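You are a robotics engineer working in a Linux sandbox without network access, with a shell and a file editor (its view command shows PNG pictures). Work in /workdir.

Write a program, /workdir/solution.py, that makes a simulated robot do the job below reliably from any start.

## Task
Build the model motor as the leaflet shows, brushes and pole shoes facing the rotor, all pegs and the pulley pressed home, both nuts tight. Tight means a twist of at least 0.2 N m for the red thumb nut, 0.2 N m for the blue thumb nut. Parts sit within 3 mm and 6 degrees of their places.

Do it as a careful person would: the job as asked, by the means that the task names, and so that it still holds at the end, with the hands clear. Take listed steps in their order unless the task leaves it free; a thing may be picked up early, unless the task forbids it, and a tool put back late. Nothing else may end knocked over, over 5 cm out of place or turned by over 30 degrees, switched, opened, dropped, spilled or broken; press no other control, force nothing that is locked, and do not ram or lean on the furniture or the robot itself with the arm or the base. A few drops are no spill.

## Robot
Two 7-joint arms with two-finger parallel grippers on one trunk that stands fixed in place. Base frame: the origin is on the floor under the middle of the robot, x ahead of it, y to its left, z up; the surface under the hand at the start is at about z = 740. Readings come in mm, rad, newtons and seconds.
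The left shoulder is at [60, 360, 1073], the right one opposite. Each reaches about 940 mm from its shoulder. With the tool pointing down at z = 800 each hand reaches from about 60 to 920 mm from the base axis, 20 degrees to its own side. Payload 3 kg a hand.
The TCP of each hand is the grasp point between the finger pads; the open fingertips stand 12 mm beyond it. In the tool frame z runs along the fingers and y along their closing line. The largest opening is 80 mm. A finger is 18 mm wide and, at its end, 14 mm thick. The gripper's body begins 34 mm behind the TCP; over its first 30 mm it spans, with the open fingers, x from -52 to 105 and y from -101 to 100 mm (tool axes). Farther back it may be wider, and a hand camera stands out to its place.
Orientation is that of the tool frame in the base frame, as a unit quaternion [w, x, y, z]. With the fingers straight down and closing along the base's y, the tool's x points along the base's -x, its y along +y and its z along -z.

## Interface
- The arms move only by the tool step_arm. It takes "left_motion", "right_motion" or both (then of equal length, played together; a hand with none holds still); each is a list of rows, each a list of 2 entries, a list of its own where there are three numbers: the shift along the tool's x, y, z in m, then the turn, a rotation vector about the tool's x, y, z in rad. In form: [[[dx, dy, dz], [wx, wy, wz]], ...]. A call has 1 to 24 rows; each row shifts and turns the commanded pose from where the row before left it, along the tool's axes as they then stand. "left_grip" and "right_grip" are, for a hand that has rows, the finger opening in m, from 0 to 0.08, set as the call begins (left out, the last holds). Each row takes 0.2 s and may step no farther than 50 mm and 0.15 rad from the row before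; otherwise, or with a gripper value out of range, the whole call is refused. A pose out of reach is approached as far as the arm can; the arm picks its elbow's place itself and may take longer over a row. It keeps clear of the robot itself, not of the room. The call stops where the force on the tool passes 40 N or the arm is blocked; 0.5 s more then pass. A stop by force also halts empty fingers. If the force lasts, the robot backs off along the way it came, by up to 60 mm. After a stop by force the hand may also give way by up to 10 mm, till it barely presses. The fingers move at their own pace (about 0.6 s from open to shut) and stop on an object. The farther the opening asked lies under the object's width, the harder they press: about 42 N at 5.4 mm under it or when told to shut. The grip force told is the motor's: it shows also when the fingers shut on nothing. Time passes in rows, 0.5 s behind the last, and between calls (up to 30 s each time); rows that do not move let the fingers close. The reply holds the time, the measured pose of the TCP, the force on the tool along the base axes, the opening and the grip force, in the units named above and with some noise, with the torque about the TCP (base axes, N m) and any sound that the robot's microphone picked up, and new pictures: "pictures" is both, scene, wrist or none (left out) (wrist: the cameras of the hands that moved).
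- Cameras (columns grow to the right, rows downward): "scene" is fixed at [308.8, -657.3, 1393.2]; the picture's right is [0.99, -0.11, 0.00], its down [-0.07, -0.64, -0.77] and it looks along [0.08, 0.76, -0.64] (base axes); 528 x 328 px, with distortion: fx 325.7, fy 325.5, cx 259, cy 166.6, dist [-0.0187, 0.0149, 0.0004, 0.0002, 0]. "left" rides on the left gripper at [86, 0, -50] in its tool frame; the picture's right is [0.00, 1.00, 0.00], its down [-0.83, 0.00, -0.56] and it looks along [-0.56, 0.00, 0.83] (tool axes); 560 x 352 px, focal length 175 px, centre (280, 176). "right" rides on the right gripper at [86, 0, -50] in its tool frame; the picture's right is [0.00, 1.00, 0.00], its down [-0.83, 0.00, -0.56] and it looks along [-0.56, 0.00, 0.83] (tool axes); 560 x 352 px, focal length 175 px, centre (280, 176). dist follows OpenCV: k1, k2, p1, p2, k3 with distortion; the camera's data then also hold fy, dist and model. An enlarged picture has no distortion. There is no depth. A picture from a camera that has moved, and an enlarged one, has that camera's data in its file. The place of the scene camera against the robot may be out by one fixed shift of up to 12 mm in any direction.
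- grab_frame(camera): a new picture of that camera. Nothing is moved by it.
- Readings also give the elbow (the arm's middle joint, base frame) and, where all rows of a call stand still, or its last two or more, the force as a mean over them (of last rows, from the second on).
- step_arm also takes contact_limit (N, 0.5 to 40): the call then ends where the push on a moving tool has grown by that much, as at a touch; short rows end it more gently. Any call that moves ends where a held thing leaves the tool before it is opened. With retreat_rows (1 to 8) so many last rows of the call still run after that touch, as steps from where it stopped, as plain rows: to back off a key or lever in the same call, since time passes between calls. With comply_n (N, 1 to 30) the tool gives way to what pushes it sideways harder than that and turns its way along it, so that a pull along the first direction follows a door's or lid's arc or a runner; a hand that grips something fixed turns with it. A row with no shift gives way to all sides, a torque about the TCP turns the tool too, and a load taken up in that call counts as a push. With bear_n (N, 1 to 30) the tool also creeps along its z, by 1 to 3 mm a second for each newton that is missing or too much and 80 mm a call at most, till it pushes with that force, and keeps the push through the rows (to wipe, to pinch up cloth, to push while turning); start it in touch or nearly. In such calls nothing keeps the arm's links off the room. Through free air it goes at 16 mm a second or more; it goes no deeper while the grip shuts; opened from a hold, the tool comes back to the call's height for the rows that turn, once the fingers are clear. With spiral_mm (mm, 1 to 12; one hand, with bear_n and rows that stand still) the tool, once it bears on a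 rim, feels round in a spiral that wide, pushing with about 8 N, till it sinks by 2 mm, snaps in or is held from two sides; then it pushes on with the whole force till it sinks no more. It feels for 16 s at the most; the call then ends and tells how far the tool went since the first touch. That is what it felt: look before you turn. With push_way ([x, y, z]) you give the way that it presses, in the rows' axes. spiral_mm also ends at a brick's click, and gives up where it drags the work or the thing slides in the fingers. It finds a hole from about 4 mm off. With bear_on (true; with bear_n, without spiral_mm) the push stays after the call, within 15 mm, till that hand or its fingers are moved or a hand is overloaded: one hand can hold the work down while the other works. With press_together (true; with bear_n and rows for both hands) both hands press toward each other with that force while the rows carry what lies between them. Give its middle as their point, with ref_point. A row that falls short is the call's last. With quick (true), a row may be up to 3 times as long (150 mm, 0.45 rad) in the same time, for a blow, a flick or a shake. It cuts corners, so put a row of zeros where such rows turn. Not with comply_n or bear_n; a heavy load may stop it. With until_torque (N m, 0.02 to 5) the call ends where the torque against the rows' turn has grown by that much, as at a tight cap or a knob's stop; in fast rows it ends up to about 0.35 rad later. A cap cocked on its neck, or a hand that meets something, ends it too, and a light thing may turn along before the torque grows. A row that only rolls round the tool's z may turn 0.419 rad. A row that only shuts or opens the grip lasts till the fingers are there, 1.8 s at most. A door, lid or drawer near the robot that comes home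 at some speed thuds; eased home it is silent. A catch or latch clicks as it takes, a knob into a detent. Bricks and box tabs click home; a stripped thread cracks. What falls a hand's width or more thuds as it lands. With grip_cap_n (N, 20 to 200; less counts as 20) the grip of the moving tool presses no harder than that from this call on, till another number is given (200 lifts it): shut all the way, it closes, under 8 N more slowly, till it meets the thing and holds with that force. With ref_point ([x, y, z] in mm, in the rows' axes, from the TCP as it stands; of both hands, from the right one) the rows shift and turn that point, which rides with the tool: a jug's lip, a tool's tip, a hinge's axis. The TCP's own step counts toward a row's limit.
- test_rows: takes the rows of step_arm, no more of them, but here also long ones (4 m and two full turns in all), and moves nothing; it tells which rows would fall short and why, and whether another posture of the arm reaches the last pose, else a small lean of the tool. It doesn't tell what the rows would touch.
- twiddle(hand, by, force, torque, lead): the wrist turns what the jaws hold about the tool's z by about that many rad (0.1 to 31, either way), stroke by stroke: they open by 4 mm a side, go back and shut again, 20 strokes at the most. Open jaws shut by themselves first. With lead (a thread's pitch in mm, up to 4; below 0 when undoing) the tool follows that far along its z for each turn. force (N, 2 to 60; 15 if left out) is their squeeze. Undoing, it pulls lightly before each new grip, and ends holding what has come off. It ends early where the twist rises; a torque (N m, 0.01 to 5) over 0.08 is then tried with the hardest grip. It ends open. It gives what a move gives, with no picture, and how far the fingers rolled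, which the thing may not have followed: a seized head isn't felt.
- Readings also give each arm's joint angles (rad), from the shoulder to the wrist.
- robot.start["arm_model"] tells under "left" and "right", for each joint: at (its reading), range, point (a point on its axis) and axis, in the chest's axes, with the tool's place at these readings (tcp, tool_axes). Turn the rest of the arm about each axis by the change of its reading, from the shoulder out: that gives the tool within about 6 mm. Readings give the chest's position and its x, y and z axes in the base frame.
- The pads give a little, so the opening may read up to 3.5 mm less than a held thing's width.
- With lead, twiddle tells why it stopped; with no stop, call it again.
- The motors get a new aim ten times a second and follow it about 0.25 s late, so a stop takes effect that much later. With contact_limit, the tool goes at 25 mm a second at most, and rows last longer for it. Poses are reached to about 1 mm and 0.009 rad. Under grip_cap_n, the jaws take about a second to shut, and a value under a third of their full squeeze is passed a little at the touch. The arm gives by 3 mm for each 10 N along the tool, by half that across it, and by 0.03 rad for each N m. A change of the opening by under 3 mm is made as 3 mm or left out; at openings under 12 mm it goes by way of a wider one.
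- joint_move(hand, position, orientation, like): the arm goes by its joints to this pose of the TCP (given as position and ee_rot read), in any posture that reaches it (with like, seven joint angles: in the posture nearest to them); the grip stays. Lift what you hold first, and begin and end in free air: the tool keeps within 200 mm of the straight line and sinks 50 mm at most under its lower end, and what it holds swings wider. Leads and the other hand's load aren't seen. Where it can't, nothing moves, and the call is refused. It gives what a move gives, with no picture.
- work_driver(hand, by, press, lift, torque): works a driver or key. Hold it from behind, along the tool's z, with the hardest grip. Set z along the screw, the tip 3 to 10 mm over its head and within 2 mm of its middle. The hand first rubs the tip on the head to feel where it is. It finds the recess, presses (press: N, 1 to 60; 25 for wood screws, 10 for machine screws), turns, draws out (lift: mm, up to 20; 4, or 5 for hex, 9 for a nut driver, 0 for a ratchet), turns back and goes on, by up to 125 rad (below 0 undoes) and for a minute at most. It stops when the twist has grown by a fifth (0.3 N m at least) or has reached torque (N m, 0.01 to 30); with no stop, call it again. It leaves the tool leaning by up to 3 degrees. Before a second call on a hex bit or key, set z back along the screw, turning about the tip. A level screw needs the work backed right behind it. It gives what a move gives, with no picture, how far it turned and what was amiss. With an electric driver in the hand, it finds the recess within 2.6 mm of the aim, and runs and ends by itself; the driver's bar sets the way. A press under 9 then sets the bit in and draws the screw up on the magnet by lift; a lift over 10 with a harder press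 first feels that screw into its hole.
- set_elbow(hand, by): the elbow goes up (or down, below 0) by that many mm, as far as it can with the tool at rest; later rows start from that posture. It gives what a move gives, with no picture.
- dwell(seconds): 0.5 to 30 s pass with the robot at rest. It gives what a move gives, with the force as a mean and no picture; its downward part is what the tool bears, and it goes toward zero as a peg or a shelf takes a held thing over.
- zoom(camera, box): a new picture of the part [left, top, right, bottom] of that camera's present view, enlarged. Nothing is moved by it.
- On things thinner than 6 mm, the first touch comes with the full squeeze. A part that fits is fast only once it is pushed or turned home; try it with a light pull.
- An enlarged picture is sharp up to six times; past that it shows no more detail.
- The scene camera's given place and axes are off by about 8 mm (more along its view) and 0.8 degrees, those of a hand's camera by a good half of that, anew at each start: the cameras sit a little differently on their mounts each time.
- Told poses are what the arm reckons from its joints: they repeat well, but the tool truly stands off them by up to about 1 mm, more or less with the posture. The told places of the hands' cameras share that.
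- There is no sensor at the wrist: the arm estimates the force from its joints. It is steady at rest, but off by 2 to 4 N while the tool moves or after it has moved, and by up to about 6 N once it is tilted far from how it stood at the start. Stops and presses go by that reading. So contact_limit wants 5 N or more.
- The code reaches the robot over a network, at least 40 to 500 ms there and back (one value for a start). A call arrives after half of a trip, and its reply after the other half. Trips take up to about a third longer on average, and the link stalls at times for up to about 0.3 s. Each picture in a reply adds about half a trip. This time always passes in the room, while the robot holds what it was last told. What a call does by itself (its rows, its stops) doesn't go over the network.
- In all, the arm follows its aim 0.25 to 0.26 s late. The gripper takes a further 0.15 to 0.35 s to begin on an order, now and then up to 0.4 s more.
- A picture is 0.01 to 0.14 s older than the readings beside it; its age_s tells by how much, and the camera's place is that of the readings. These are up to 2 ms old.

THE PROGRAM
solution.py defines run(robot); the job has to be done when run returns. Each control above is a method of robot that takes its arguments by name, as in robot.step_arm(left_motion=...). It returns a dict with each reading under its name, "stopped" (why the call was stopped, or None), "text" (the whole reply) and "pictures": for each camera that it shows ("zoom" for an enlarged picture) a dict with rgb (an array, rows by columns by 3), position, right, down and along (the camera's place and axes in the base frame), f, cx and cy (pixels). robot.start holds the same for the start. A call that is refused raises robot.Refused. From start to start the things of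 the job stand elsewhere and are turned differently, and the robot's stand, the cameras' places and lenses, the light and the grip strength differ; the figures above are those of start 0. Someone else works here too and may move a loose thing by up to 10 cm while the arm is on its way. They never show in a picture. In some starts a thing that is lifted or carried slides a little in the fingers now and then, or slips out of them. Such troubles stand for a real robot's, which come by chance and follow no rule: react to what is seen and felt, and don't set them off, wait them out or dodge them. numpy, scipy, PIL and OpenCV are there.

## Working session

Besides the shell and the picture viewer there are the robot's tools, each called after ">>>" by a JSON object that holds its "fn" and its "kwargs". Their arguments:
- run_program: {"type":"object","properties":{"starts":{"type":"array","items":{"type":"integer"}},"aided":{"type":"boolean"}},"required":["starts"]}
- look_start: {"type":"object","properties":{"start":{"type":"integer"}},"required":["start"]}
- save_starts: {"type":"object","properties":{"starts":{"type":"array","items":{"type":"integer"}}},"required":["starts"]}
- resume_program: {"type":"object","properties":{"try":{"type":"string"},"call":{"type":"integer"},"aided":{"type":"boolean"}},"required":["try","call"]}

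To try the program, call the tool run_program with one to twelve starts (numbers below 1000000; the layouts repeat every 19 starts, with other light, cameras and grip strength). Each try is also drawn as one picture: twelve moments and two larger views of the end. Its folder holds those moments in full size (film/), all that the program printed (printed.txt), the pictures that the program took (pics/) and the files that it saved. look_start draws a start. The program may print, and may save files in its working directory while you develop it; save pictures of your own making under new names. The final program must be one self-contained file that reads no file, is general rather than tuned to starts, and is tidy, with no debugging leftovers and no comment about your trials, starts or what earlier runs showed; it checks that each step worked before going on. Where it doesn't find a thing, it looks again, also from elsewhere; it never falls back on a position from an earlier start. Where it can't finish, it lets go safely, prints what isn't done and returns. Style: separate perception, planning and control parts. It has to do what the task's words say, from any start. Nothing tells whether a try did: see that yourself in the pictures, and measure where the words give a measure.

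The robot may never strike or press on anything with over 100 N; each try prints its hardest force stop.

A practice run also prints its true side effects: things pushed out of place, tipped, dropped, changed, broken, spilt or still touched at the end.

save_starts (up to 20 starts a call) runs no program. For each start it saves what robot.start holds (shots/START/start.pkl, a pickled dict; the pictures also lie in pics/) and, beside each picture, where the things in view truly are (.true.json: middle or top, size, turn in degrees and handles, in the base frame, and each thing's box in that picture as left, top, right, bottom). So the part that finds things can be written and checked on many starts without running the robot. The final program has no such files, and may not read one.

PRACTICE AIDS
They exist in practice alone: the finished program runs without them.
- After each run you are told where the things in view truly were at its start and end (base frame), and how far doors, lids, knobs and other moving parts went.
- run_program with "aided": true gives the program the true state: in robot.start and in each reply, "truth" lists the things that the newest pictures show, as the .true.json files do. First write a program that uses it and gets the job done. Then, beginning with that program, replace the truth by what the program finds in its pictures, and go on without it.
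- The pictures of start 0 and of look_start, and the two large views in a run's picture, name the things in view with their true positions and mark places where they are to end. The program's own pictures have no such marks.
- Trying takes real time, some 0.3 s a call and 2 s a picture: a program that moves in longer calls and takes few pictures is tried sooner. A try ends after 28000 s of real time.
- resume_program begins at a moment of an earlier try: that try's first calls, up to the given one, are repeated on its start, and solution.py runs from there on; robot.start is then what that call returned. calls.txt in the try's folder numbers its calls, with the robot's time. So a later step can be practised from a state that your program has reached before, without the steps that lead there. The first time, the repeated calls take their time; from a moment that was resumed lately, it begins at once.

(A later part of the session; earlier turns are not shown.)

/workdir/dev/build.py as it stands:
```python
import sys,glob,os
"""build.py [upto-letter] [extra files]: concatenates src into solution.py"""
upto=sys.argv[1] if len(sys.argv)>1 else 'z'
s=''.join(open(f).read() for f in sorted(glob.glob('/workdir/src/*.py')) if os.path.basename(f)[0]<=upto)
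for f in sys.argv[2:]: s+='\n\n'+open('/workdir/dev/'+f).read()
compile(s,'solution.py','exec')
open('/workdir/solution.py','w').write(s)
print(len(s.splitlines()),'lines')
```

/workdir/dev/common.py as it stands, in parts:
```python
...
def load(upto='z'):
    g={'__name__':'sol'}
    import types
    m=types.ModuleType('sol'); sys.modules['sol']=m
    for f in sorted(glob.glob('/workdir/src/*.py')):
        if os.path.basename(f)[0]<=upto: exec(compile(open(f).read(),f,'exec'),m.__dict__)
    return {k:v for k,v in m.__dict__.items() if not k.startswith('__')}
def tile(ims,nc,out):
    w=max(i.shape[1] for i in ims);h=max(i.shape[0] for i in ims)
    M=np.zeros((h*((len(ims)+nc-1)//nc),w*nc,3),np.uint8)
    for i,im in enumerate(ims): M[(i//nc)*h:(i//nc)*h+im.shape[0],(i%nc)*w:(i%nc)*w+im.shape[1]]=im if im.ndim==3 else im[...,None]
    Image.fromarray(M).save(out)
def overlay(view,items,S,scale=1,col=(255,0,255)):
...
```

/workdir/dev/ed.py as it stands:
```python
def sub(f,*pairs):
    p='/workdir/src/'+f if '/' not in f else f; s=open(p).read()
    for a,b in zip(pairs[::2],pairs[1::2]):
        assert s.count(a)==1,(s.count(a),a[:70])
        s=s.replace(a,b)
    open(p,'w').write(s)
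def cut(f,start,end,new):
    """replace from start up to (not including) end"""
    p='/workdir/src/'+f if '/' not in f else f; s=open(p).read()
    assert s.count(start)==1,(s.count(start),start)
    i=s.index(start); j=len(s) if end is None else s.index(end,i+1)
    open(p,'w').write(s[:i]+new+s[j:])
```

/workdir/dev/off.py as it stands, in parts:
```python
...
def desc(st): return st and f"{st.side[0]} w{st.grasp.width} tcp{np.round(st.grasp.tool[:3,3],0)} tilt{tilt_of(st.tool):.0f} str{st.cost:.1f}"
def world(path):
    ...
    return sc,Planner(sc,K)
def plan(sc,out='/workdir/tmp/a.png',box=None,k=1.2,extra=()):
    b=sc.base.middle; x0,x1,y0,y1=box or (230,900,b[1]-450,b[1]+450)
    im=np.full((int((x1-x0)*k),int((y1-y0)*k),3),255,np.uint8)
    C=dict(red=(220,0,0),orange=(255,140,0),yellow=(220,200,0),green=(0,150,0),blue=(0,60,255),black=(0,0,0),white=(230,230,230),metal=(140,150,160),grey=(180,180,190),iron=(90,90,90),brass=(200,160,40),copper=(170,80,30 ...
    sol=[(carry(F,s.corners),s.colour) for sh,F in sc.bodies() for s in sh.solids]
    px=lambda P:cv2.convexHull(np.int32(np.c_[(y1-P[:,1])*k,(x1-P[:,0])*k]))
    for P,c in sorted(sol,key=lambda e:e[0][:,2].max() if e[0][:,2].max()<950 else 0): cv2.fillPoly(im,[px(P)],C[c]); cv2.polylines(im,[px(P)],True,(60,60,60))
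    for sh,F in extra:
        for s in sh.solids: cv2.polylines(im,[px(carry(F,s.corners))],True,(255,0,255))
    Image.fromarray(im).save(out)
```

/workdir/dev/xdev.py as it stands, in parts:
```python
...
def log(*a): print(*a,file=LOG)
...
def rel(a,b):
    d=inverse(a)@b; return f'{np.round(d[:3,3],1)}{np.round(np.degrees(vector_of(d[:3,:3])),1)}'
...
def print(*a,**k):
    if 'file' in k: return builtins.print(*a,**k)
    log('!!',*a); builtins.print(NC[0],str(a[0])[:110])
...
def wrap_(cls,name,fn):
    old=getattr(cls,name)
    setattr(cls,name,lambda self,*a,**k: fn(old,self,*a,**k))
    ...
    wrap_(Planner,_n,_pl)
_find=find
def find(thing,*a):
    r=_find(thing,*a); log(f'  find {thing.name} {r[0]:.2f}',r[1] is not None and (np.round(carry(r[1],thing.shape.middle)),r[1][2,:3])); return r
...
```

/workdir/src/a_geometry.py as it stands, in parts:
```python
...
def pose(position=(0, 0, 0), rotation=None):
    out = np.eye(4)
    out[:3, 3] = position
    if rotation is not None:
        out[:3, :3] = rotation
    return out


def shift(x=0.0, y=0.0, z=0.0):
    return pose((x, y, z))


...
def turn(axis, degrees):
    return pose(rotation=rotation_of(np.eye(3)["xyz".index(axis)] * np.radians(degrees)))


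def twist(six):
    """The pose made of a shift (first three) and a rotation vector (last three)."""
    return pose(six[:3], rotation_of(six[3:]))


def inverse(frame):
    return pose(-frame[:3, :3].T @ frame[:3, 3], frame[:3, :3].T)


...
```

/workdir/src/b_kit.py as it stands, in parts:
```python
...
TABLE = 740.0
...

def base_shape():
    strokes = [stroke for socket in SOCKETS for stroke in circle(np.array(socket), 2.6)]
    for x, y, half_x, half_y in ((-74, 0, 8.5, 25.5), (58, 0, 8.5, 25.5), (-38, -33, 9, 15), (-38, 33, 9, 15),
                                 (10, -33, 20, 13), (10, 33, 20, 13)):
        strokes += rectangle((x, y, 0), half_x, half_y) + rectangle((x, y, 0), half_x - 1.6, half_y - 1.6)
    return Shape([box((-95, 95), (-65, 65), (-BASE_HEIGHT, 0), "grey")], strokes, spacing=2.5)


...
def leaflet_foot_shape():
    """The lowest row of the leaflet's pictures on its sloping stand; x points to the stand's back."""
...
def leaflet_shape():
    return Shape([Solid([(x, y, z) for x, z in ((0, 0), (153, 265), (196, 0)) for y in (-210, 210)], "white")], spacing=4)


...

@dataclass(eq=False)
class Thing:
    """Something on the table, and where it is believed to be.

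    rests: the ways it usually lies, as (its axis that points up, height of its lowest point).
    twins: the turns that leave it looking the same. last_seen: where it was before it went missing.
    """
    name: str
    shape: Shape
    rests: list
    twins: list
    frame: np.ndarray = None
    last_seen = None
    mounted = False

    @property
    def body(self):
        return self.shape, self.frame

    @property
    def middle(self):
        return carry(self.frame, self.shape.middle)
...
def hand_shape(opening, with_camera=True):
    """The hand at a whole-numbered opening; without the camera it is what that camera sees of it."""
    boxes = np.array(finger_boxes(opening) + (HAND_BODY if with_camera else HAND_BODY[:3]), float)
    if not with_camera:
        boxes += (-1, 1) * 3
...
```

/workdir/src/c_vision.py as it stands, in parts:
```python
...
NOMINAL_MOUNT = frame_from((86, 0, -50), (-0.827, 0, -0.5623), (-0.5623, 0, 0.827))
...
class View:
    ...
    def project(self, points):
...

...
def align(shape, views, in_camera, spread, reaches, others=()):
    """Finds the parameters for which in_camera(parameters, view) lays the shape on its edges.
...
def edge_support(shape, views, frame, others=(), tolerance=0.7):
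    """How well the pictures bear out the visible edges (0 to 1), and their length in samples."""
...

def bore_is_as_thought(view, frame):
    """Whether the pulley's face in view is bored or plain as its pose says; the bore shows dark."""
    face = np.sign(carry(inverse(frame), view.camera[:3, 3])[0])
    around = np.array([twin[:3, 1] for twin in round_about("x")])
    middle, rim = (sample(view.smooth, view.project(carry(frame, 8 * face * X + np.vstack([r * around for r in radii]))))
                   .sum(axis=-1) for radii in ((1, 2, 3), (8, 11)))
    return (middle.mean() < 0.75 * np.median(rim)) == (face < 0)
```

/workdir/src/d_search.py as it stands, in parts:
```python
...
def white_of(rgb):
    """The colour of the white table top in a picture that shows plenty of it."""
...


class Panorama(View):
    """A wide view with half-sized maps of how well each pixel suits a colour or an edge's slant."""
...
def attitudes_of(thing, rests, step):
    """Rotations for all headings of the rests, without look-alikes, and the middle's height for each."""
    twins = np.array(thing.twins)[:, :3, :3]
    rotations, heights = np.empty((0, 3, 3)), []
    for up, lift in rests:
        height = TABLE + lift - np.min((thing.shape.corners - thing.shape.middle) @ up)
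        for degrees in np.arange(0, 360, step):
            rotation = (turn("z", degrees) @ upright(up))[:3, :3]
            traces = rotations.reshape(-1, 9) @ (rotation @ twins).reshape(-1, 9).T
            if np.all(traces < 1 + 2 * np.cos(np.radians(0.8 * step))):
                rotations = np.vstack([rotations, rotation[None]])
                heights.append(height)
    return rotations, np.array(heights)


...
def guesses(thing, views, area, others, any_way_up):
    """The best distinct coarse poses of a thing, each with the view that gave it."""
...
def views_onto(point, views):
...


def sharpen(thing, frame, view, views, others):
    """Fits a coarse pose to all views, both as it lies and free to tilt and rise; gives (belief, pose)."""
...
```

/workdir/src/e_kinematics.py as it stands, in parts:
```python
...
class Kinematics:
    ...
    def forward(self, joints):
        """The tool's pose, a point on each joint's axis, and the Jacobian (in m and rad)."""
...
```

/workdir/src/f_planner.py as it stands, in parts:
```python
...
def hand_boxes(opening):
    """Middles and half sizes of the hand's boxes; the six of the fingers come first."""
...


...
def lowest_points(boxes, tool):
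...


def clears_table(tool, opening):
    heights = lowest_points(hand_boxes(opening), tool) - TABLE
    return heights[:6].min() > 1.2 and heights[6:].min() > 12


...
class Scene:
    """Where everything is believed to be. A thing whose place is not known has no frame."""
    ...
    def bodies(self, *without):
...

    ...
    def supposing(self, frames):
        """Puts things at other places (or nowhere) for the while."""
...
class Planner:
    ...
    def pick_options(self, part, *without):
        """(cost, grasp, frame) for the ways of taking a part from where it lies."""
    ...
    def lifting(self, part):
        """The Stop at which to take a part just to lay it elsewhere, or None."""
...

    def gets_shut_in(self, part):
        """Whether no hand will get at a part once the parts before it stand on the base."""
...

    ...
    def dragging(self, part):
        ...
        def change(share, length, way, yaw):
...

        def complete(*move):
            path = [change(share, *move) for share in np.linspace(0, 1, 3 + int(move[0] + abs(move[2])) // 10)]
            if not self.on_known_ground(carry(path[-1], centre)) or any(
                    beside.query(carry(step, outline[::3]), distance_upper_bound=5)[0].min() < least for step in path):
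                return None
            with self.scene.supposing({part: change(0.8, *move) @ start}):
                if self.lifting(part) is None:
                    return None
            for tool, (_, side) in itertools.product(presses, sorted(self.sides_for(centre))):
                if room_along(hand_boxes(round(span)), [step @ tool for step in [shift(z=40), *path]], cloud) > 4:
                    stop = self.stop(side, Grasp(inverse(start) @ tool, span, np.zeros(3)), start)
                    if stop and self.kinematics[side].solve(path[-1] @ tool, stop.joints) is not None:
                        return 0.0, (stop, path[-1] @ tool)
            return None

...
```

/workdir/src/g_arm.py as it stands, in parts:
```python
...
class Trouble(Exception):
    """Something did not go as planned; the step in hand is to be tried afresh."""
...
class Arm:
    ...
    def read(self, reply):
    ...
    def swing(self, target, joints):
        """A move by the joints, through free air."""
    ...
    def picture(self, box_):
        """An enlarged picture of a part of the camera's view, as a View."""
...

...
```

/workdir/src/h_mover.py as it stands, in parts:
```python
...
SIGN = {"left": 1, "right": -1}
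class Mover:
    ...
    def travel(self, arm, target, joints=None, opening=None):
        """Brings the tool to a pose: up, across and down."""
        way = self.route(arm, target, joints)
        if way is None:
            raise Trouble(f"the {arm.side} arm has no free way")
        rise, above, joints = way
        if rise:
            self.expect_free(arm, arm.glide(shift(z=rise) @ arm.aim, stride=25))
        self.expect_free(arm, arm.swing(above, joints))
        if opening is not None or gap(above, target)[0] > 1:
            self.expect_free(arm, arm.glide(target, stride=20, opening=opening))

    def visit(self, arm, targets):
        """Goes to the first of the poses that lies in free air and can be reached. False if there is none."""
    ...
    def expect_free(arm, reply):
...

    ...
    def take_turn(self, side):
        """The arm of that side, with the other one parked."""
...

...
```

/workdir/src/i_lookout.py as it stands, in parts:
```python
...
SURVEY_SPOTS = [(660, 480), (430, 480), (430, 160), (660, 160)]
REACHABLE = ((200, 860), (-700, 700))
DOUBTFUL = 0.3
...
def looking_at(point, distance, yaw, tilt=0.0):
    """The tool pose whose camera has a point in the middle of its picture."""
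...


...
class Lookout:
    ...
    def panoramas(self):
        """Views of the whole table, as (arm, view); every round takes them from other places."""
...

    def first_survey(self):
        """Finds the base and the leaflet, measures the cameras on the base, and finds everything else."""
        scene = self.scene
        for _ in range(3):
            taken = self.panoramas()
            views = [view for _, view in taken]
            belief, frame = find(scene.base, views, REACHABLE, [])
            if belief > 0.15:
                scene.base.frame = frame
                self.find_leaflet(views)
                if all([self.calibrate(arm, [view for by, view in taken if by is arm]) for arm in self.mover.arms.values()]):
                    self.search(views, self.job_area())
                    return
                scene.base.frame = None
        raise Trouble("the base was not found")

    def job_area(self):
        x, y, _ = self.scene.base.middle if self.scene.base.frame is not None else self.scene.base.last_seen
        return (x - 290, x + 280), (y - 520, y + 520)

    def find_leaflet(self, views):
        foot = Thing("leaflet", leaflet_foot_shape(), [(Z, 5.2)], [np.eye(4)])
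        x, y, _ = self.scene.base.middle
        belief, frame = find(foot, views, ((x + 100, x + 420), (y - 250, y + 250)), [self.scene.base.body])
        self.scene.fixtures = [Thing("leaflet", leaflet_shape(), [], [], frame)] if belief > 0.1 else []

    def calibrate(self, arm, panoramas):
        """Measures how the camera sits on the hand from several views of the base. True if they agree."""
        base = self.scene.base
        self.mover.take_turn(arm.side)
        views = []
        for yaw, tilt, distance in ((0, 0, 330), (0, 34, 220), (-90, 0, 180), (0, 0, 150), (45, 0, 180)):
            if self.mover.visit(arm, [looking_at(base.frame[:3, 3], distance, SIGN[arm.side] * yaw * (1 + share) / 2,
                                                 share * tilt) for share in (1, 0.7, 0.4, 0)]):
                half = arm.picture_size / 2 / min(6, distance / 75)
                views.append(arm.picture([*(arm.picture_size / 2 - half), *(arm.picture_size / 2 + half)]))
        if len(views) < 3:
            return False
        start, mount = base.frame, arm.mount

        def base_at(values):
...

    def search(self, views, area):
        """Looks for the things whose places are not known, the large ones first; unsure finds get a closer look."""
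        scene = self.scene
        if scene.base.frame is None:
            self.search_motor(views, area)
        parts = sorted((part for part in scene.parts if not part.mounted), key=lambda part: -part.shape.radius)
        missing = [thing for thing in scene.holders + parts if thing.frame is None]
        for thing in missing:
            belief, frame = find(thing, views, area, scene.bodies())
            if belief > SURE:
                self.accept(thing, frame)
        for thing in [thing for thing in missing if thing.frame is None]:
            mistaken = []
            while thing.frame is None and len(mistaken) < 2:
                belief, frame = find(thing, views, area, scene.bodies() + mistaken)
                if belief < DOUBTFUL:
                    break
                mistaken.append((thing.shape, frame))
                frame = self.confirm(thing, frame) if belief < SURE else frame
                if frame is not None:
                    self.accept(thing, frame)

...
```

```bash
cd /workdir; cat src/e_kinematics.py; cd dev; cat > /tmp/t.py <<'E'
import sys; sys.path.insert(0,'/workdir/dev')
from off import *
sc,pl=world('023_start0/none125'); p=sc.parts[12]; print(p.frame.round(3), sc.fixtures[0].frame[:3,3])
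for dx in (0,2,4,6,-4,-8,-12):
    with sc.supposing({p:shift(dx)@p.frame}):
        o=pl.pick_options(p); print(dx,len(o),desc(pl.lifting(p)),pl.gets_shut_in(p))
E
python3 /tmp/t.py
```

```text
# ======================================================================================
# Planning: the arms' reach, and the room that the hands need
# ======================================================================================

class Kinematics:
    """Forward and inverse kinematics of one arm in the base frame."""

    def __init__(self, model, chest):
        self.zero = np.array(model["at"])
        self.low, self.high = np.array(model["range"]).T
        self.points = carry(chest, model["point"])
        self.axes = unit(model["axis"]) @ chest[:3, :3].T
        self.tool = chest @ frame_from(model["tcp"], *model["tool_axes"][1:])
        self.cross = np.array([np.cross(np.eye(3), axis) for axis in self.axes])
        self.cross_twice = self.cross @ self.cross

    def forward(self, joints):
        """The tool's pose, a point on each joint's axis, and the Jacobian (in m and rad)."""
        angles = (joints - self.zero)[:, None, None]
        turns = np.eye(3) + np.sin(angles) * self.cross + (1 - np.cos(angles)) * self.cross_twice
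        rotation, offset = np.eye(3), np.zeros(3)
        points, axes = np.empty((7, 3)), np.empty((7, 3))
        for k in range(7):
            points[k], axes[k] = rotation @ self.points[k] + offset, rotation @ self.axes[k]
            rotation = rotation @ turns[k]
            offset = points[k] - rotation @ self.points[k]
        tool = pose(offset, rotation) @ self.tool
        return tool, points, np.vstack([np.cross(axes, tool[:3, 3] - points).T / 1000, axes.T])

    def limb(self, joints):
        """Points along the forearm, from the elbow to the wrist."""
        elbow, wrist = self.forward(joints)[1][[3, 5]]
        return np.linspace(elbow, wrist, 6)

    def strain(self, joints):
        """Grows as joints near their ends, the elbow swings out or the arm stretches."""
        room = np.minimum(joints - self.low, self.high - joints)
        near_end = np.maximum(np.array([0.7, 0.6, 0.7, 0.35, 0.7, 0.5, 0.6]) - room, 0)
        return 12 * np.sum(near_end ** 2) + 0.5 * joints[2] ** 2 + 4 * max(1.0 - joints[3], 0) ** 2

    def solve(self, target, seed, relax=False, rounds=40):
        """Joints that reach the target from a seed, or None; relax also lets the elbow find its ease."""
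        joints = np.array(seed, float)
        for count in range(rounds):
            tool, _, jacobian = self.forward(joints)
            swing = cv2.Rodrigues(target[:3, :3] @ tool[:3, :3].T)[0][:, 0]
            error = np.r_[(target[:3, 3] - tool[:3, 3]) / 1000, swing]
            step = jacobian.T @ np.linalg.solve(jacobian @ jacobian.T + 1e-4 * np.eye(6), error)
            slide = 0.0
            if relax and count < rounds - 6:
                free = np.linalg.svd(jacobian)[2][-1]
                before, here, after = (self.strain(joints + step + k * free) for k in (-0.1, 0, 0.1))
                slide = np.clip(0.05 * (before - after) / max(before - 2 * here + after, 0.01), -0.25, 0.25)
                step = step + slide * free
            if np.abs(error).max() < 3e-4 and abs(slide) < 0.02:
                return joints
            joints = np.clip(joints + step / max(np.abs(step).max() / 0.5, 1), self.low + 0.03, self.high - 0.03)
        return None

    def posture(self, target):
        """The most comfortable elbow-up posture for a pose, or None."""
        found = []
        for roll, wrist in ((0.0, -0.8), (0.9, -0.8), (-0.9, -0.8)):
            reach = target[:3, 3] - 100 * target[:3, 2] - self.points[0]
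            seed = np.array([np.arctan2(reach[1], reach[0]) * np.sign(self.axes[0, 2]), 0.1, 0, 2.1, roll, 0.9, wrist])
            tool = self.forward(seed)[0]
            swing = rotation_of(np.cross(target[:3, 2], tool[:3, 2])) @ target[:3, :3]
            about = np.arctan2(swing[:, 0] @ tool[:3, 1], swing[:, 0] @ tool[:3, 0])
            seed[6] += about * np.sign(self.axes[6] @ self.tool[:3, 2])
            joints = self.solve(target, np.clip(seed, self.low + 0.1, self.high - 0.1), relax=True)
            if joints is not None:
                found.append(joints)
                if self.strain(joints) < 0.5:
                    break
        return min(found, key=self.strain, default=None)
[[  1.    -0.08   0.01 639.39]
 [  0.08   1.     0.   128.86]
 [ -0.01   0.     1.   739.45]
 [  0.     0.     0.     1.  ]] [720.62  46.8  740.  ]
0 0 None True
2 0 None True
4 0 None True
6 0 None True
-4 0 None True
-8 0 None True
-12 0 None True
```

```bash
cd /workdir/dev; cat > /tmp/e.py <<'E'
import sys; sys.path.insert(0,'/workdir/dev')
from ed import *
sub('e_kinematics.py','''    def posture(self, target):''','''    def legs(self, start, end):
        """The postures that cut a move by the joints into legs on which the tool keeps near a straight line."""
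        path = np.array([self.forward(joints)[0][:3, 3] for joints in np.linspace(start, end, 9)])
        line = np.linspace(path[0], path[-1], 9)
        if np.linalg.norm(path - line, axis=1).max() < 120 and path[:, 2].min() > line[:, 2].min() - 25:
            return [end]
        return self.legs(start, (start + end) / 2) + self.legs((start + end) / 2, end)

    def posture(self, target):''')
sub('h_mover.py','''        self.expect_free(arm, arm.swing(above, joints))
''','''        for posture in arm.kinematics.legs(arm.joints, joints)[:-1]:
            self.expect_free(arm, arm.swing(arm.kinematics.forward(posture)[0], posture))
        self.expect_free(arm, arm.swing(above, joints))
''')
sub('f_planner.py','''def clears_table(tool, opening):
    heights = lowest_points(hand_boxes(opening), tool) - TABLE
    return heights[:6].min() > 1.2 and heights[6:].min() > 12''','''def clears_table(tool, opening):
    heights = lowest_points(hand_boxes(opening), tool) - TABLE
    return heights[:6].min() > 0 and heights[6:].min() > 12''',
'''            with self.scene.supposing({part: change(0.8, *move) @ start}):
                if self.lifting(part) is None:
                    return None
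''','''            for share in (0.7, 1):
                with self.scene.supposing({part: change(share, *move) @ start}):
                    if self.lifting(part) is None:
                        return None
''')
sub('/workdir/dev/xdev.py','''_find=find''','''def _way(old,self,side,joints,target,goal,*a):
    r=old(self,side,joints,target,goal,*a)
    if r is None or r[0]>110 or r[1][2,3]-target[2,3]>120: log('  way',r and (r[0],round(r[1][2,3]-target[2,3])),joints,goal)
    return r
wrap_(Planner,'way',_way)
_find=find''')
E
python3 /tmp/e.py; cd ..; python3 dev/build.py z xdev.py
```

```text
2680 lines
```

>>> {"fn": "run_program", "kwargs": {"starts": [0]}}

```text
start 0: the program ran to its end; ended at 1317 s after 741 calls; force stops 0; side effects: none; picture: runs/024_start0/film.png
truly, at the start (base frame, mm): motor rotor middle [383.0, 22.0, 770.0], turned -179.0 degrees; field coil middle [411.0, 184.0, 753.0], turned -107.0 degrees; field coil middle [334.0, -107.0, 753.0], turned 161.0 degrees; steel bridge middle [667.0, 113.0, 745.0], turned -175.0 degrees; black bearing post middle [372.0, 328.0, 747.0], turned 15.0 degrees; white bearing post middle [344.0, -222.0, 747.0], turned 105.0 degrees; black bearing cap middle [308.0, 90.0, 747.0], turned 36.0 degrees; white bearing cap middle [416.0, -135.0, 747.0], turned -151.0 degrees; orange pulley middle [450.0, -249.0, 762.0], turned -173.0 degrees; yellow brush holder middle [475.0, 409.0, 747.0], turned 35.0 degrees; green brush holder middle [302.0, -34.0, 747.0], turned -156.0 degrees; red pole shoe middle [639.0, -42.0, 755.0], turned 118.0 degrees; blue pole shoe middle [600.0, 28.0, 753.0], turned 161.0 degrees; red thumb nut middle [347.0, 161.0, 747.0], turned -115.0 degrees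; blue thumb nut middle [467.0, -314.0, 747.0], turned -96.0 degrees; motor parts holder middle [525.0, -155.0, 750.0], turned -90.0 degrees
truly, at the end (base frame, mm): motor rotor middle [383.0, 22.0, 770.0], turned -179.0 degrees; field coil middle [411.0, 184.0, 753.0], turned -107.0 degrees; field coil middle [334.0, -107.0, 753.0], turned 161.0 degrees; steel bridge middle [667.0, 113.0, 745.0], turned -175.0 degrees; black bearing post middle [372.0, 328.0, 747.0], turned 15.0 degrees; white bearing post middle [344.0, -222.0, 747.0], turned 105.0 degrees; black bearing cap middle [308.0, 90.0, 747.0], turned 36.0 degrees; white bearing cap middle [416.0, -135.0, 747.0], turned -151.0 degrees; orange pulley middle [450.0, -249.0, 762.0], turned -173.0 degrees; yellow brush holder middle [475.0, 409.0, 747.0], turned 35.0 degrees; green brush holder middle [302.0, -34.0, 747.0], turned -156.0 degrees; red pole shoe middle [639.0, -42.0, 755.0], turned 118.0 degrees; blue pole shoe middle [600.0, 28.0, 753.0], turned 161.0 degrees; red thumb nut middle [347.0, 161.0, 747.0], turned -115.0 degrees; blue thumb nut middle [467.0, -314.0, 747.0], turned -96.0 degrees; pulley rest middle [448.0, -250.0, 745.0], turned -83.0 degrees
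truly, parts that move: teal kit box inner wall turns from 90 (shut) to 0 (open) degrees: 0 at the start, 0 to 0 on the way, 0 at the end; teal kit box front wall turns from 90 (shut) to 0 (open) degrees: -0 at the start, -0 to -0 on the way, -0 at the end
447 the rotor was not found
516 the rotor was not found
626 the rotor was not found
721 the rotor was not found
~~~~~~~~~~~~~~~~~~~~~~^^^^^^
  File "solution.py", line 1513, in gets_shut_in
    frames = {other: self.scene.seat_of(other) if k < place else None for k, other in enumerate(self.scene.parts)}
                     ~~~~~~~~~~~~~~~~~~^^^^^^^
  File "solution.py", line 1210, in seat_of
    return self.base.frame @ part.seat
           ~~~~~~~~~~~~~~~~^~~~~~~~~~~
ValueError: matmul: Input operand 0 does not have enough dimensions (has 0, gufunc core with signature (n?,k),(k,m?)->(n?,m?) requires 1)
```

```bash
cd /workdir; W=160 dev/lg 024_start0 '.' | head -48
```

```text
 1 3.5 join r  [ 451.  -639.  1009.9] F [ 1.2  1.3 -0.5] w 80.0 
 2 6.9 join l  [ 722.5  480.5 1042.2] F [-0.3 -0.1 -1. ] w 80.0 
 9 13.3 join l  [ 492.7  479.7 1042.5] F [1.7 2.2 0.2] w 80.0 
 16 19.0 join l  [ 492.5  159.  1042.7] F [-0.2  0.  -0.6] w 80.0 
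 23 25.8 join l  [ 722.2  159.5 1043.2] F [0.8 1.8 0.2] w 80.0 
 30 33.0 join l  [ 449.2  639.9 1010.1] F [ 1.2  1.1 -1.4] w 80.0 
 31 37.0 join r  [ 721.7 -480.1 1042. ] F [-0.1  1.  -1.5] w 80.0 
 38 44.6 join r  [ 493.1 -479.7 1042.3] F [-0.1  0.  -2. ] w 80.0 
 45 50.8 join r  [ 493.  -161.  1042.5] F [ 0.3  0.2 -0.6] w 80.0 
 52 58.2 join r  [ 722.5 -160.6 1042.2] F [ 0.2  0.3 -1.9] w 80.0 
  find base 0.31 (array([496.,  64., 751.]), array([-0., -0.,  1.]))
  find leaflet 0.55 (array([748.,  47., 788.]), array([-0., -0.,  1.]))
 59 67.3 join r  [ 449.8 -640.2 1009.5] F [ 0.6  1.5 -0.1] w 80.0 
 60 70.4 join l  [396.2  63.6 985. ] F [ 0.3  0.1 -1.2] w 80.0 
 63 74.5 join l  [538.4  63.9 891.9] F [1.5 1.4 0.8] w 80.0 
 66 79.0 join l  [495.8  79.  860.7] F [ 0.3  1.3 -1.1] w 80.0 
 69 83.9 join l  [497.8  64.3 835.4] F [-0.8  0.5 -1.7] w 80.0 
 72 87.8 join l  [485.5  53.5 861.1] F [ 0.6  1.7 -2.2] w 80.0 
 75 94.3 join l  [ 449.7  639.9 1010.6] F [-0.1  1.3 -1.3] w 80.0 
 76 97.3 join r  [ 568.3 -290.3  999.6] F [ 0.6 -0.3 -1.2] w 80.0 
 77 99.9 join r  [400.1  65.6 985. ] F [ 0.9  0.3 -1.6] w 80.0 
 80 104.0 join r  [542.3  66.  893.1] F [ 0.7  0.6 -0.9] w 80.0 
 83 109.3 join r  [500.3  50.9 860.7] F [ 1.5  1.8 -2. ] w 80.0 
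 86 114.2 join r  [502.1  66.4 835.9] F [-0.9 -0.3 -1.1] w 80.0 
 89 118.0 join r  [489.9  77.3 861.5] F [ 0.6  2.1 -0.6] w 80.0 
  find parts holder 0.87 (array([525., 255., 750.]), array([ 0., -0.,  1.]))
  find parts holder 0.51 (array([ 526., -155.,  750.]), array([ 0., -0.,  1.]))
  find rotor 0.54 (array([384.,  26., 779.]), array([-0.03,  0.32,  0.95]))
  find red pole shoe 0.48 (array([639., -37., 762.]), array([ 0.04,  1.  , -0.04]))
  find blue pole shoe 0.44 (array([600.,  29., 754.]), array([-0.  , -0.99,  0.14]))
  find bridge 0.72 (array([668., 113., 745.]), array([ 0., -0.,  1.]))
  find black post 0.59 (array([372., 328., 747.]), array([1., 0., 0.]))
  find white post 0.54 (array([442.,  69., 796.]), array([ 0.01,  0.75, -0.66]))
  find yellow brush holder 0.77 (array([475., 409., 747.]), array([ 1., -0.,  0.]))
  find green brush holder 0.47 (array([305., -29., 755.]), array([-1.  , -0.06,  0.01]))
  find black cap 0.55 (array([303.,  94., 750.]), array([ 0.04, -0.03,  1.  ]))
  find white cap 0.52 (array([ 417., -128.,  756.]), array([ 1.  , -0.02,  0.02]))
  find first coil 0.55 (array([ 335., -102.,  760.]), array([-0.03,  0.03,  1.  ]))
  find second coil 0.55 (array([ 335., -102.,  760.]), array([-0.03,  0.03,  1.  ]))
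  find pulley 0.60 (array([ 449., -242.,  768.]), array([-0.03, -0.02,  1.  ]))
  find red nut 0.52 (array([347., 161., 747.]), array([0., 0., 1.]))
  find blue nut 0.53 (array([ 468., -305.,  747.]), array([-0., -0.,  1.]))
  find parts holder 0.52 (array([ 526., -155.,  750.]), array([ 0., -0.,  1.]))
 92 151.7 join r  [ 518.4 -149.6  906. ] F [ 0.8  2.4 -0.4] w 80.0 
 95 155.7 join r  [ 518.2 -160.4  905.8] F [-0.2  2.1 -1.1] w 80.0 
  find rotor 0.54 (array([384.,  26., 779.]), array([-0.03,  0.32,  0.95]))
 98 165.4 join r  [ 450.8 -639.5 1009.9] F [0.4 1.4 0. ] w 80.0 
 99 168.8 join l  [377.7  30.6 931.1] F [ 1.2  0.6 -0.4] w 80.0 
```

```bash
cd /workdir; df -h . | tail -1; du -sh runs; ls runs/024_start0/pics | head -8; ls runs/024_start0/pics | wc -l; cat runs/024_start0/pics/$(ls runs/024_start0/pics | grep json | sed -n 6p); grep -E "find base|find leaflet" runs/0{12,23}*/log.txt; cat dev/common.py | head -11
```

```text
/dev/vda        252G  2.4G   79G   3% /
932M	runs
000_left.json
000_left.png
000_right.json
000_right.png
000_scene.json
000_scene.png
005_left.json
005_left.png
742
{"position": [659.9, 479.9, 1120.3], "right": [-0.0029, 1.0, 0.004], "down": [0.9732, 0.0019, 0.2298], "along": [0.2298, 0.0046, -0.9732], "f": 525.3, "cx": -0.0, "cy": 527.9, "age_s": 0.019}runs/012_start0/log.txt:  find base 0.31 (array([497.,  48., 751.]), array([-0.,  0.,  1.]))
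runs/012_start0/log.txt:  find leaflet 0.55 (array([748.,  47., 788.]), array([ 0., -0.,  1.]))
runs/023_start0/log.txt:  find base 0.33 (array([498.,  49., 751.]), array([-0.,  0.,  1.]))
runs/023_start0/log.txt:  find leaflet 0.55 (array([748.,  47., 788.]), array([0., 0., 1.]))
import sys, pickle, glob, os, json, time
import numpy as np, cv2
from PIL import Image
np.set_printoptions(precision=2,suppress=True,linewidth=200)
def load(upto='z'):
    g={'__name__':'sol'}
    import types
    m=types.ModuleType('sol'); sys.modules['sol']=m
    for f in sorted(glob.glob('/workdir/src/*.py')):
        if os.path.basename(f)[0]<=upto: exec(compile(open(f).read(),f,'exec'),m.__dict__)
    return {k:v for k,v in m.__dict__.items() if not k.startswith('__')}
```

```bash
cd /workdir/dev; cat > rep.py <<'E'
from off import *
def pic(run,n):
    f=glob.glob(f'/workdir/runs/{run}/pics/{n:03d}_*.json')[0]; m=json.load(open(f)); m['rgb']=np.array(Image.open(f[:-4]+'png').convert('RGB')); m['kind']=f.split('_')[-1][:-5]; return m
def tool_of(m):
    return pose(m['position'],Rotation.from_matrix(np.column_stack([m['right'],m['down'],m['along']])).as_matrix())@inverse(NOMINAL_MOUNT)
def panos(run,upto=8,first_=0):
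    """(side, Panorama, call) of a run, with the nominal mount"""
    out=[]; L=[l.split() for l in open(f'/workdir/runs/{run}/calls.txt')]
    for l in L:
        if 'grab_frame' in l and int(l[0])>=first_ and len(out)<upto:
            n=int(l[0]); w=pic(run,n); P=[pic(run,n+k) for k in(1,2,3,4)]; T=[]; size=np.array(w['rgb'].shape[1::-1],float)
            for p,c in zip(P,((0.5,0),(1.5,0),(0.5,1),(1.5,1))):
                (a,b),(c_,d)=np.rint(np.array([c,np.add(c,1)])*size/3).astype(int)
                T.append(np.clip(p['rgb']*(w['rgb'][b:d,a:c_].mean()/p['rgb'].mean()),0,255).astype(np.uint8))
            whole={**P[0],'rgb':np.vstack([np.hstack(T[:2]),np.hstack(T[2:])])}; t=tool_of(P[0])
            out.append((w['kind'],Panorama(whole,white_of(w['rgb']),t,NOMINAL_MOUNT,[(hand_shape(80,False),t)]),n))
    return out
E
cat > /tmp/t.py <<'E'
import sys; sys.path.insert(0,'/workdir/dev')
from rep import *
P=panos('024_start0'); V=[p[1] for p in P]; sc=Scene(); b=sc.base
for f,v in guesses(b,V,REACHABLE,[],False):
    r=sharpen(b,f,v,V,[]); print(V.index(v),f[:3,3],np.degrees(np.arctan2(f[1,0],f[0,0])).round(),'->',round(r[0],2),r[1][:3,3],np.degrees(np.arctan2(r[1][1,0],r[1][0,0])).round(1),[round(edge_support(b.shape,[w],r[1],[],1.2)[0],2) for w in views_onto(r[1][:3,3],V)])
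F=shift(500,50,762)@turn('z',-90)
ims=[]
for k in (2,6):
    im=overlay(V[k],[(b.shape,F)],S); c=V[k].project(F[:3,3]).astype(int); ims.append(im[max(c[1]-150,0):c[1]+150,max(c[0]-200,0):c[0]+200])
tile(ims,2,'/workdir/tmp/a.png')
E
python3 /tmp/t.py
```

```text
Traceback (most recent call last):
  File "/tmp/t.py", line 3, in <module>
    P=panos('024_start0'); V=[p[1] for p in P]; sc=Scene(); b=sc.base
  File "/workdir/dev/rep.py", line 11, in panos
    n=int(l[0]); w=pic(run,n); P=[pic(run,n+k) for k in(1,2,3,4)]; T=[]; size=np.array(w['rgb'].shape[1::-1],float)
                   ~~~^^^^^^^
  File "/workdir/dev/rep.py", line 3, in pic
    f=glob.glob(f'/workdir/runs/{run}/pics/{n:03d}_*.json')[0]; m=json.load(open(f)); m['rgb']=np.array(Image.open(f[:-4]+'png').convert('RGB')); m['kind']=f.split('_')[-1][:-5]; return m
      ~~~~~~~~~~~~~~~~~~~~~~~~~~~~~~~~~~~~~~~~~~~~~~~~~~~~~^^^
IndexError: list index out of range
```

View /workdir/tmp/a.png

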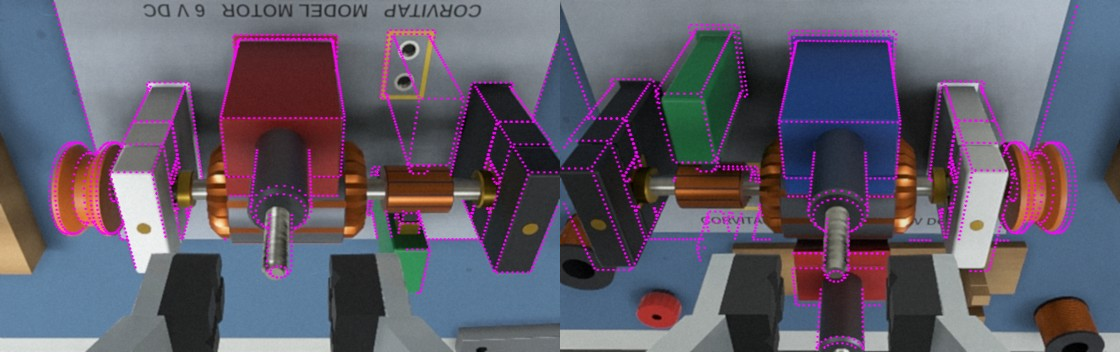

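```bash
cd /workdir; ls runs/024_start0/pics | grep png | sed -n 4,16p | tr '\n' ' '; sed -n 2,12p runs/024_start0/calls.txt | tr '\n' ';'
```

```text
005_left.png 006_zoom.png 007_zoom.png 008_zoom.png 009_zoom.png 013_left.png 014_zoom.png 015_zoom.png 016_zoom.png 017_zoom.png 021_left.png 022_zoom.png 023_zoom.png 2 6.9 s joint_move;3 8.2 s dwell;4 8.4 s grab_frame;5 8.9 s zoom;6 9.3 s zoom;7 9.8 s zoom;8 10.2 s zoom;9 13.3 s joint_move;10 14.6 s dwell;11 15.0 s grab_frame;12 15.5 s zoom;
```

```bash
cd /workdir/dev; python3 - <<'E'
import sys; sys.path.insert(0,'/workdir/dev')
from ed import *
sub('/workdir/dev/rep.py','''    f=glob.glob(f'/workdir/runs/{run}/pics/{n:03d}_*.json')[0];''','''    fs=sorted([f for f in glob.glob(f'/workdir/runs/{run}/pics/*.json') if '/000_' not in f],key=lambda f:int(f.split('/')[-1].split('_')[0]))
    ns=[int(l.split()[0]) for l in open(f'/workdir/runs/{run}/calls.txt') if 'zoom' in l or 'grab_frame' in l]
    f=fs[ns.index(n)];''')
E
python3 /tmp/t.py
```

```text
2 [499.81  50.3  762.  ] -92.0 -> 0.31 [499.7   48.88 761.99] -88.9 [np.float64(0.33), np.float64(0.28), np.float64(0.26), np.float64(0.14)]
2 [499.81  65.26 762.  ] 89.0 -> 0.34 [494.95  63.95 761.82] 90.0 [np.float64(0.4), np.float64(0.23), np.float64(0.19), np.float64(0.29)]
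2 [492.33  35.34 762.  ] 82.0 -> 0.19 [496.64  38.93 762.01] 88.5 [np.float64(0.15), np.float64(0.1), np.float64(0.16), np.float64(0.16)]
3 [844.5   65.26 762.  ] 178.0 -> 0.2 [843.77  64.03 762.  ] -178.1 [np.float64(0.18), np.float64(0.12)]
3 [829.54  65.26 762.  ] 0.0 -> 0.26 [822.51  68.84 762.  ] -2.8 [np.float64(0.28), np.float64(0.15)]
```

View /workdir/tmp/a.png

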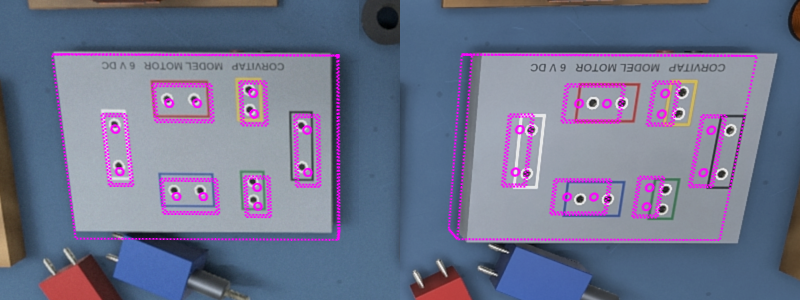

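```bash
cd /workdir/dev; cat > /tmp/t.py <<'E'
import sys; sys.path.insert(0,'/workdir/dev')
from rep import *
for run in ('024_start0','023_start0'):
  P=panos(run); V=[p[1] for p in P]; sc=Scene(); b=sc.base
  for side in ('left','right'):
    W=[p[1] for p in P if p[0]==side]
    for f,v in guesses(b,W,REACHABLE,[],False):
        r=sharpen(b,f,v,[v],[]); r2=sharpen(b,f,v,W,[]); print(side,V.index(v),'->',round(r[0],2),round(r2[0],2),r[1][:3,3],np.degrees(np.arctan2(r[1][1,0],r[1][0,0])).round(1))
E
python3 /tmp/t.py; ls ../runs
```

```text
left 2 -> 0.5 0.39 [498.22  47.55 761.98] -90.1
left 2 -> 0.44 0.38 [498.3   64.2  762.01] 89.9
left 2 -> 0.32 0.27 [496.76  29.1  762.  ] 91.4
left 3 -> 0.22 0.22 [844.83  62.06 762.  ] -177.3
left 3 -> 0.21 0.21 [ 854.06 -119.97  762.  ] 151.5
left 3 -> 0.32 0.32 [822.62  69.04 762.  ] -3.5
right 6 -> 0.44 0.38 [500.77  62.25 762.  ] -88.3
right 6 -> 0.27 0.24 [501.54  76.39 762.03] 90.0
right 6 -> 0.3 0.24 [499.16  38.23 762.02] 89.6
right 6 -> 0.32 0.31 [474.23  27.06 762.  ] 0.0
left 2 -> 0.5 0.39 [498.22  47.55 761.98] -90.1
left 2 -> 0.44 0.35 [498.3   64.2  762.01] 89.9
left 2 -> 0.32 0.27 [496.76  29.1  762.  ] 91.4
left 3 -> 0.23 0.23 [844.75  63.93 762.  ] -176.4
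left 3 -> 0.22 0.22 [ 843.66 -115.15  762.  ] -33.0
left 3 -> 0.33 0.33 [823.49  69.07 762.  ] -3.7
right 6 -> 0.45 0.4 [501.02  62.51 762.01] -88.4
right 6 -> 0.28 0.25 [500.93  77.13 762.01] 88.6
right 6 -> 0.31 0.23 [498.77  38.17 762.01] 90.2
right 6 -> 0.31 0.31 [474.56  27.11 762.  ] -0.1
002_start1
003_start0
004_start0
005_start0
006_start0
007_start0
008_start0
008_start14
008_start6
009_start0
010_start0
011_start1
011_start13
011_start14
011_start16
011_start4
012_start0
013_start0
014_start0
015_start0
016_start0
017_start0
018_start0
019_start0
020_start0
021_start0
022_start0
023_start0
024_start0
```

```bash
cd /workdir/dev; cat > /tmp/e.py <<'E'
import sys; sys.path.insert(0,'/workdir/dev')
from ed import *
sub('i_lookout.py','REACHABLE = ((200, 860), (-700, 700))','BASE_AREA = ((300, 750), (-400, 400))\nLEAFLET_AREA = ((520, 950), (-400, 400))')
cut('i_lookout.py','    def first_survey','    def search(self','''    def first_survey(self):
        """Finds the leaflet and the base, measures the cameras on the base, and finds everything else."""
        scene, mistaken = self.scene, []
        for _ in range(3):
            taken = self.panoramas()
            views = [view for _, view in taken]
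            self.find_leaflet(views)
            belief, frame = max((find(scene.base, [view], BASE_AREA, scene.bodies() + mistaken) for view in views), key=first)
            if belief < 0.15:
                continue
            scene.base.frame = frame
            if not self.calibrate(self.mover.arms["left"], taken):
                mistaken = [] if mistaken else [scene.base.body]
            elif self.calibrate(self.mover.arms["right"], taken):
                return self.search(views, self.job_area())
            scene.base.frame = None
        raise Trouble("the base was not found")

    def job_area(self):
        x, y, _ = self.scene.base.middle if self.scene.base.frame is not None else self.scene.base.last_seen
        return (x - 290, x + 280), (y - 520, y + 520)

    def find_leaflet(self, views):
        foot = Thing("leaflet", leaflet_foot_shape(), [(Z, 5.2)], [np.eye(4)])
        belief, frame = find(foot, views, LEAFLET_AREA, [])
        self.scene.fixtures = [Thing("leaflet", leaflet_shape(), [], [], frame)] if belief > 0.1 else []

    def calibrate(self, arm, taken):
        """Measures how the camera sits on the hand from several views of the base. True if they agree."""
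        base = self.scene.base
        self.mover.take_turn(arm.side)
        views = []
        for yaw, tilt, distance in ((0, 0, 330), (0, 34, 220), (-90, 0, 180), (0, 0, 150), (45, 0, 180)):
            if self.mover.visit(arm, [looking_at(base.frame[:3, 3], distance, SIGN[arm.side] * yaw * (1 + share) / 2,
                                                 share * tilt) for share in (1, 0.7, 0.4, 0)]):
                half = arm.picture_size / 2 / min(6, distance / 75)
                views.append(arm.picture([*(arm.picture_size / 2 - half), *(arm.picture_size / 2 + half)]))
        if len(views) < 3:
            return False
        wide = [view for by, view in taken if by is arm]
        support, mount, frame = max((fit_mount(base.shape, views, views_onto(base.middle, wide), base.frame @ other, arm.mount)
                                     for other in BASE_LOOK_ALIKES), key=first)
        if support < 0.3:
            return False
        arm.mount, base.frame = mount, frame
        for view in wide:
            view.camera = view.tool @ mount
        return True

    def held(self):
        return [arm.load.part for arm in self.mover.arms.values() if arm.load]

''')
sub('c_vision.py','def bore_is_as_thought','''def fit_mount(shape, views, wide_views, frame, mount):
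    """Fits a camera's mount together with the pose of a shape that lies flat; gives (support, mount, pose)."""
    def frame_at(values):
        return frame @ twist(np.r_[values[6:9], 0, 0, values[9]])

    def in_camera(values, view):
        return inverse(view.tool @ mount @ twist(values[:6])) @ frame_at(values)

    values = align(shape, views + wide_views, in_camera, [5, 5, 8, 0.01, 0.01, 0.01, 8, 8, 1, 0.02],
                   [12, 12, 8, 8, 5, 5, 3, 3, 2, 1, 0.8, 0.6, 0.6])
    supports = [edge_support(shape, [view], view.camera @ in_camera(values, view))[0] for view in views]
    return np.mean(supports), mount @ twist(values[:6]), frame_at(values)


def bore_is_as_thought''')
sub('b_kit.py','''def base_shape():''','''# Changes of pose after which the base's outline or its markings look much the same from afar.
BASE_LOOK_ALIKES = [np.eye(4), turn("z", 180), shift(-16) @ turn("z", 180), shift(16) @ turn("z", 180), shift(14), shift(-14)]


def base_shape():''')
sub('/workdir/dev/xdev.py','''_find=find''','''_fm=fit_mount
def fit_mount(*a):
    r=_fm(*a); log(f'  mount {r[0]:.2f}',rel(NOMINAL_MOUNT,r[1]),r[2][:3,3],round(np.degrees(np.arctan2(r[2][1,0],r[2][0,0])),1)); return r
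_find=find''')
E
python3 /tmp/e.py; cat > /tmp/t.py <<'E'
import sys; sys.path.insert(0,'/workdir/dev')
from rep import *
for run in ['024_start0']+[os.path.basename(r) for r in glob.glob('/workdir/runs/011_*')]:
  try: P=panos(run)
  except Exception as e: print(run,e); continue
  V=[p[1] for p in P]; sc=Scene(); b=sc.base; t=time.time()
  foot = Thing("leaflet", leaflet_foot_shape(), [(Z, 5.2)], [np.eye(4)])
  r=find(foot,V,LEAFLET_AREA,[]); print(run,len(V),round(r[0],2),r[1][:3,3],round(time.time()-t))
  R=[find(b,[v],BASE_AREA,[(leaflet_shape(),r[1])]) for v in V]
  print([(round(float(r[0]),2),*map(int,r[1][:2,3]),int(np.degrees(np.arctan2(r[1][1,0],r[1][0,0])))) for r in R if r[0]>.2],round(time.time()-t))
E
python3 /tmp/t.py
```

```text
024_start0 8 0.55 [720.97  46.58 740.01] 1
[(0.27, 493, 84, 90), (0.5, 498, 47, -90), (0.43, 503, 48, -90), (0.37, 501, 61, -88), (0.44, 494, 60, -89)] 3
011_start16 8 0.65 [ 852.79 -137.52  740.08] 1
[] 3
011_start13 8 0.67 [665.17 -75.63 740.  ] 1
[(0.2, 444, -91, -89), (0.82, 451, -54, -89), (0.82, 450, -54, -89), (0.93, 445, -53, -89), (0.87, 445, -53, -89)] 3
011_start1 8 0.51 [718.11  86.91 740.  ] 1
[(0.57, 496, 45, -91), (0.74, 494, 46, -90), (0.67, 495, 57, -90), (0.73, 493, 57, -90)] 3
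011_start14 8 0.63 [ 711.33 -100.14  740.08] 1
[(0.25, 504, -142, -90), (0.7, 504, -104, -90), (0.92, 499, -98, -90), (0.94, 498, -98, -89), (0.7, 502, -101, -90), (0.87, 503, -99, -90)] 3
011_start4 8 0.59 [658.82 -18.67 739.99] 1
[(0.78, 452, -158, -89), (0.74, 450, -158, -89), (0.83, 454, -153, -89), (0.87, 453, -153, -90), (0.92, 451, -156, -89), (0.86, 452, -156, -89)] 3
```

```bash
cd /workdir/dev; cat > /tmp/t.py <<'E'
import sys; sys.path.insert(0,'/workdir/dev')
from rep import *
P=panos('011_start16'); V=[p[1] for p in P]; sc=Scene(); b=sc.base
R=[find(b,[v],BASE_AREA,[]) for v in V]
print([(round(float(r[0]),2),*map(int,r[1][:2,3])) for r in R if r[0]>0])
foot = Thing("leaflet", leaflet_foot_shape(), [(Z, 5.2)], [np.eye(4)])
r=find(foot,V,LEAFLET_AREA,[]); print(r[1].round(2))
F=max(R,key=first)[1]
tile([cv2.resize(overlay(V[k],[(b.shape,F),(foot.shape,r[1])],S),None,fx=.55,fy=.55,interpolation=cv2.INTER_AREA) for k in (7,6)],2,'/workdir/tmp/a.png')
E
python3 /tmp/t.py
```

```text
[(0.1, 568, 339), (0.37, 600, -110), (0.17, 455, 384), (0.83, 600, -95), (0.83, 601, -99), (0.87, 602, -97), (0.88, 600, -96), (0.83, 598, -96)]
[[  -0.98    0.18   -0.    852.79]
 [  -0.18   -0.98   -0.   -137.52]
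 [  -0.     -0.      1.    740.08]
 [   0.      0.      0.      1.  ]]
```

View /workdir/tmp/a.png

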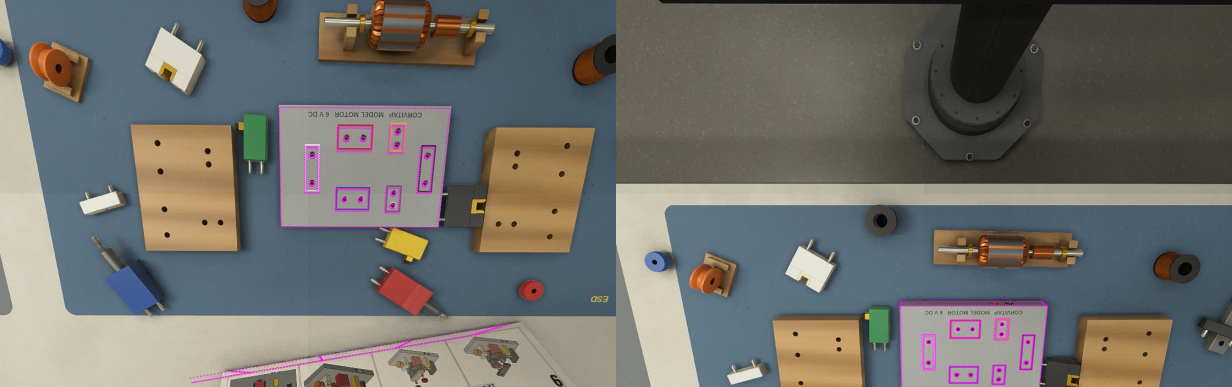

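```bash
cd /workdir/dev; cat > /tmp/e.py <<'E'
import sys; sys.path.insert(0,'/workdir/dev')
from ed import *
sub('b_kit.py','''    twins: the turns that leave it looking the same. last_seen: where it was before it went missing.
''','''    twins: the turns that leave it looking the same. last_seen: where it was before it went missing.
    headings: the range of degrees by which it may be turned on the table.
''','''    last_seen = None
''','''    headings: tuple = (0, 360)
    last_seen = None
''')
s=open('/workdir/src/b_kit.py').read()
import re
s=s.replace('''@dataclass(eq=False)
class Part(Thing):''','''@dataclass(eq=False)
class Part(Thing):''').replace('    headings: tuple = (0, 360)\n','    headings = (0, 360)\n')
open('/workdir/src/b_kit.py','w').write(s)
sub('d_search.py','np.arange(0, 360, step)','np.arange(*thing.headings, step)')
sub('i_lookout.py','''        belief, frame = find(foot''','''        foot.headings = (-40, 40)
        belief, frame = find(foot''')
E
python3 /tmp/e.py; sed -i 's/^r=find(foot/foot.headings=(-40,40); r=find(foot/; s/print(r\[1\].round(2))/print(r[0],r[1].round(2))/; s/for k in (7,6)/for k in (7,3)/' /tmp/t.py; python3 /tmp/t.py
```

```text
[(0.1, 568, 339), (0.37, 600, -110), (0.17, 455, 384), (0.83, 600, -95), (0.83, 601, -99), (0.87, 602, -97), (0.88, 600, -96), (0.83, 598, -96)]
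0.7888120240050258 [[  0.98  -0.18   0.   827.19]
 [  0.18   0.98  -0.   -74.4 ]
 [  0.     0.     1.   740.01]
 [  0.     0.     0.     1.  ]]
```

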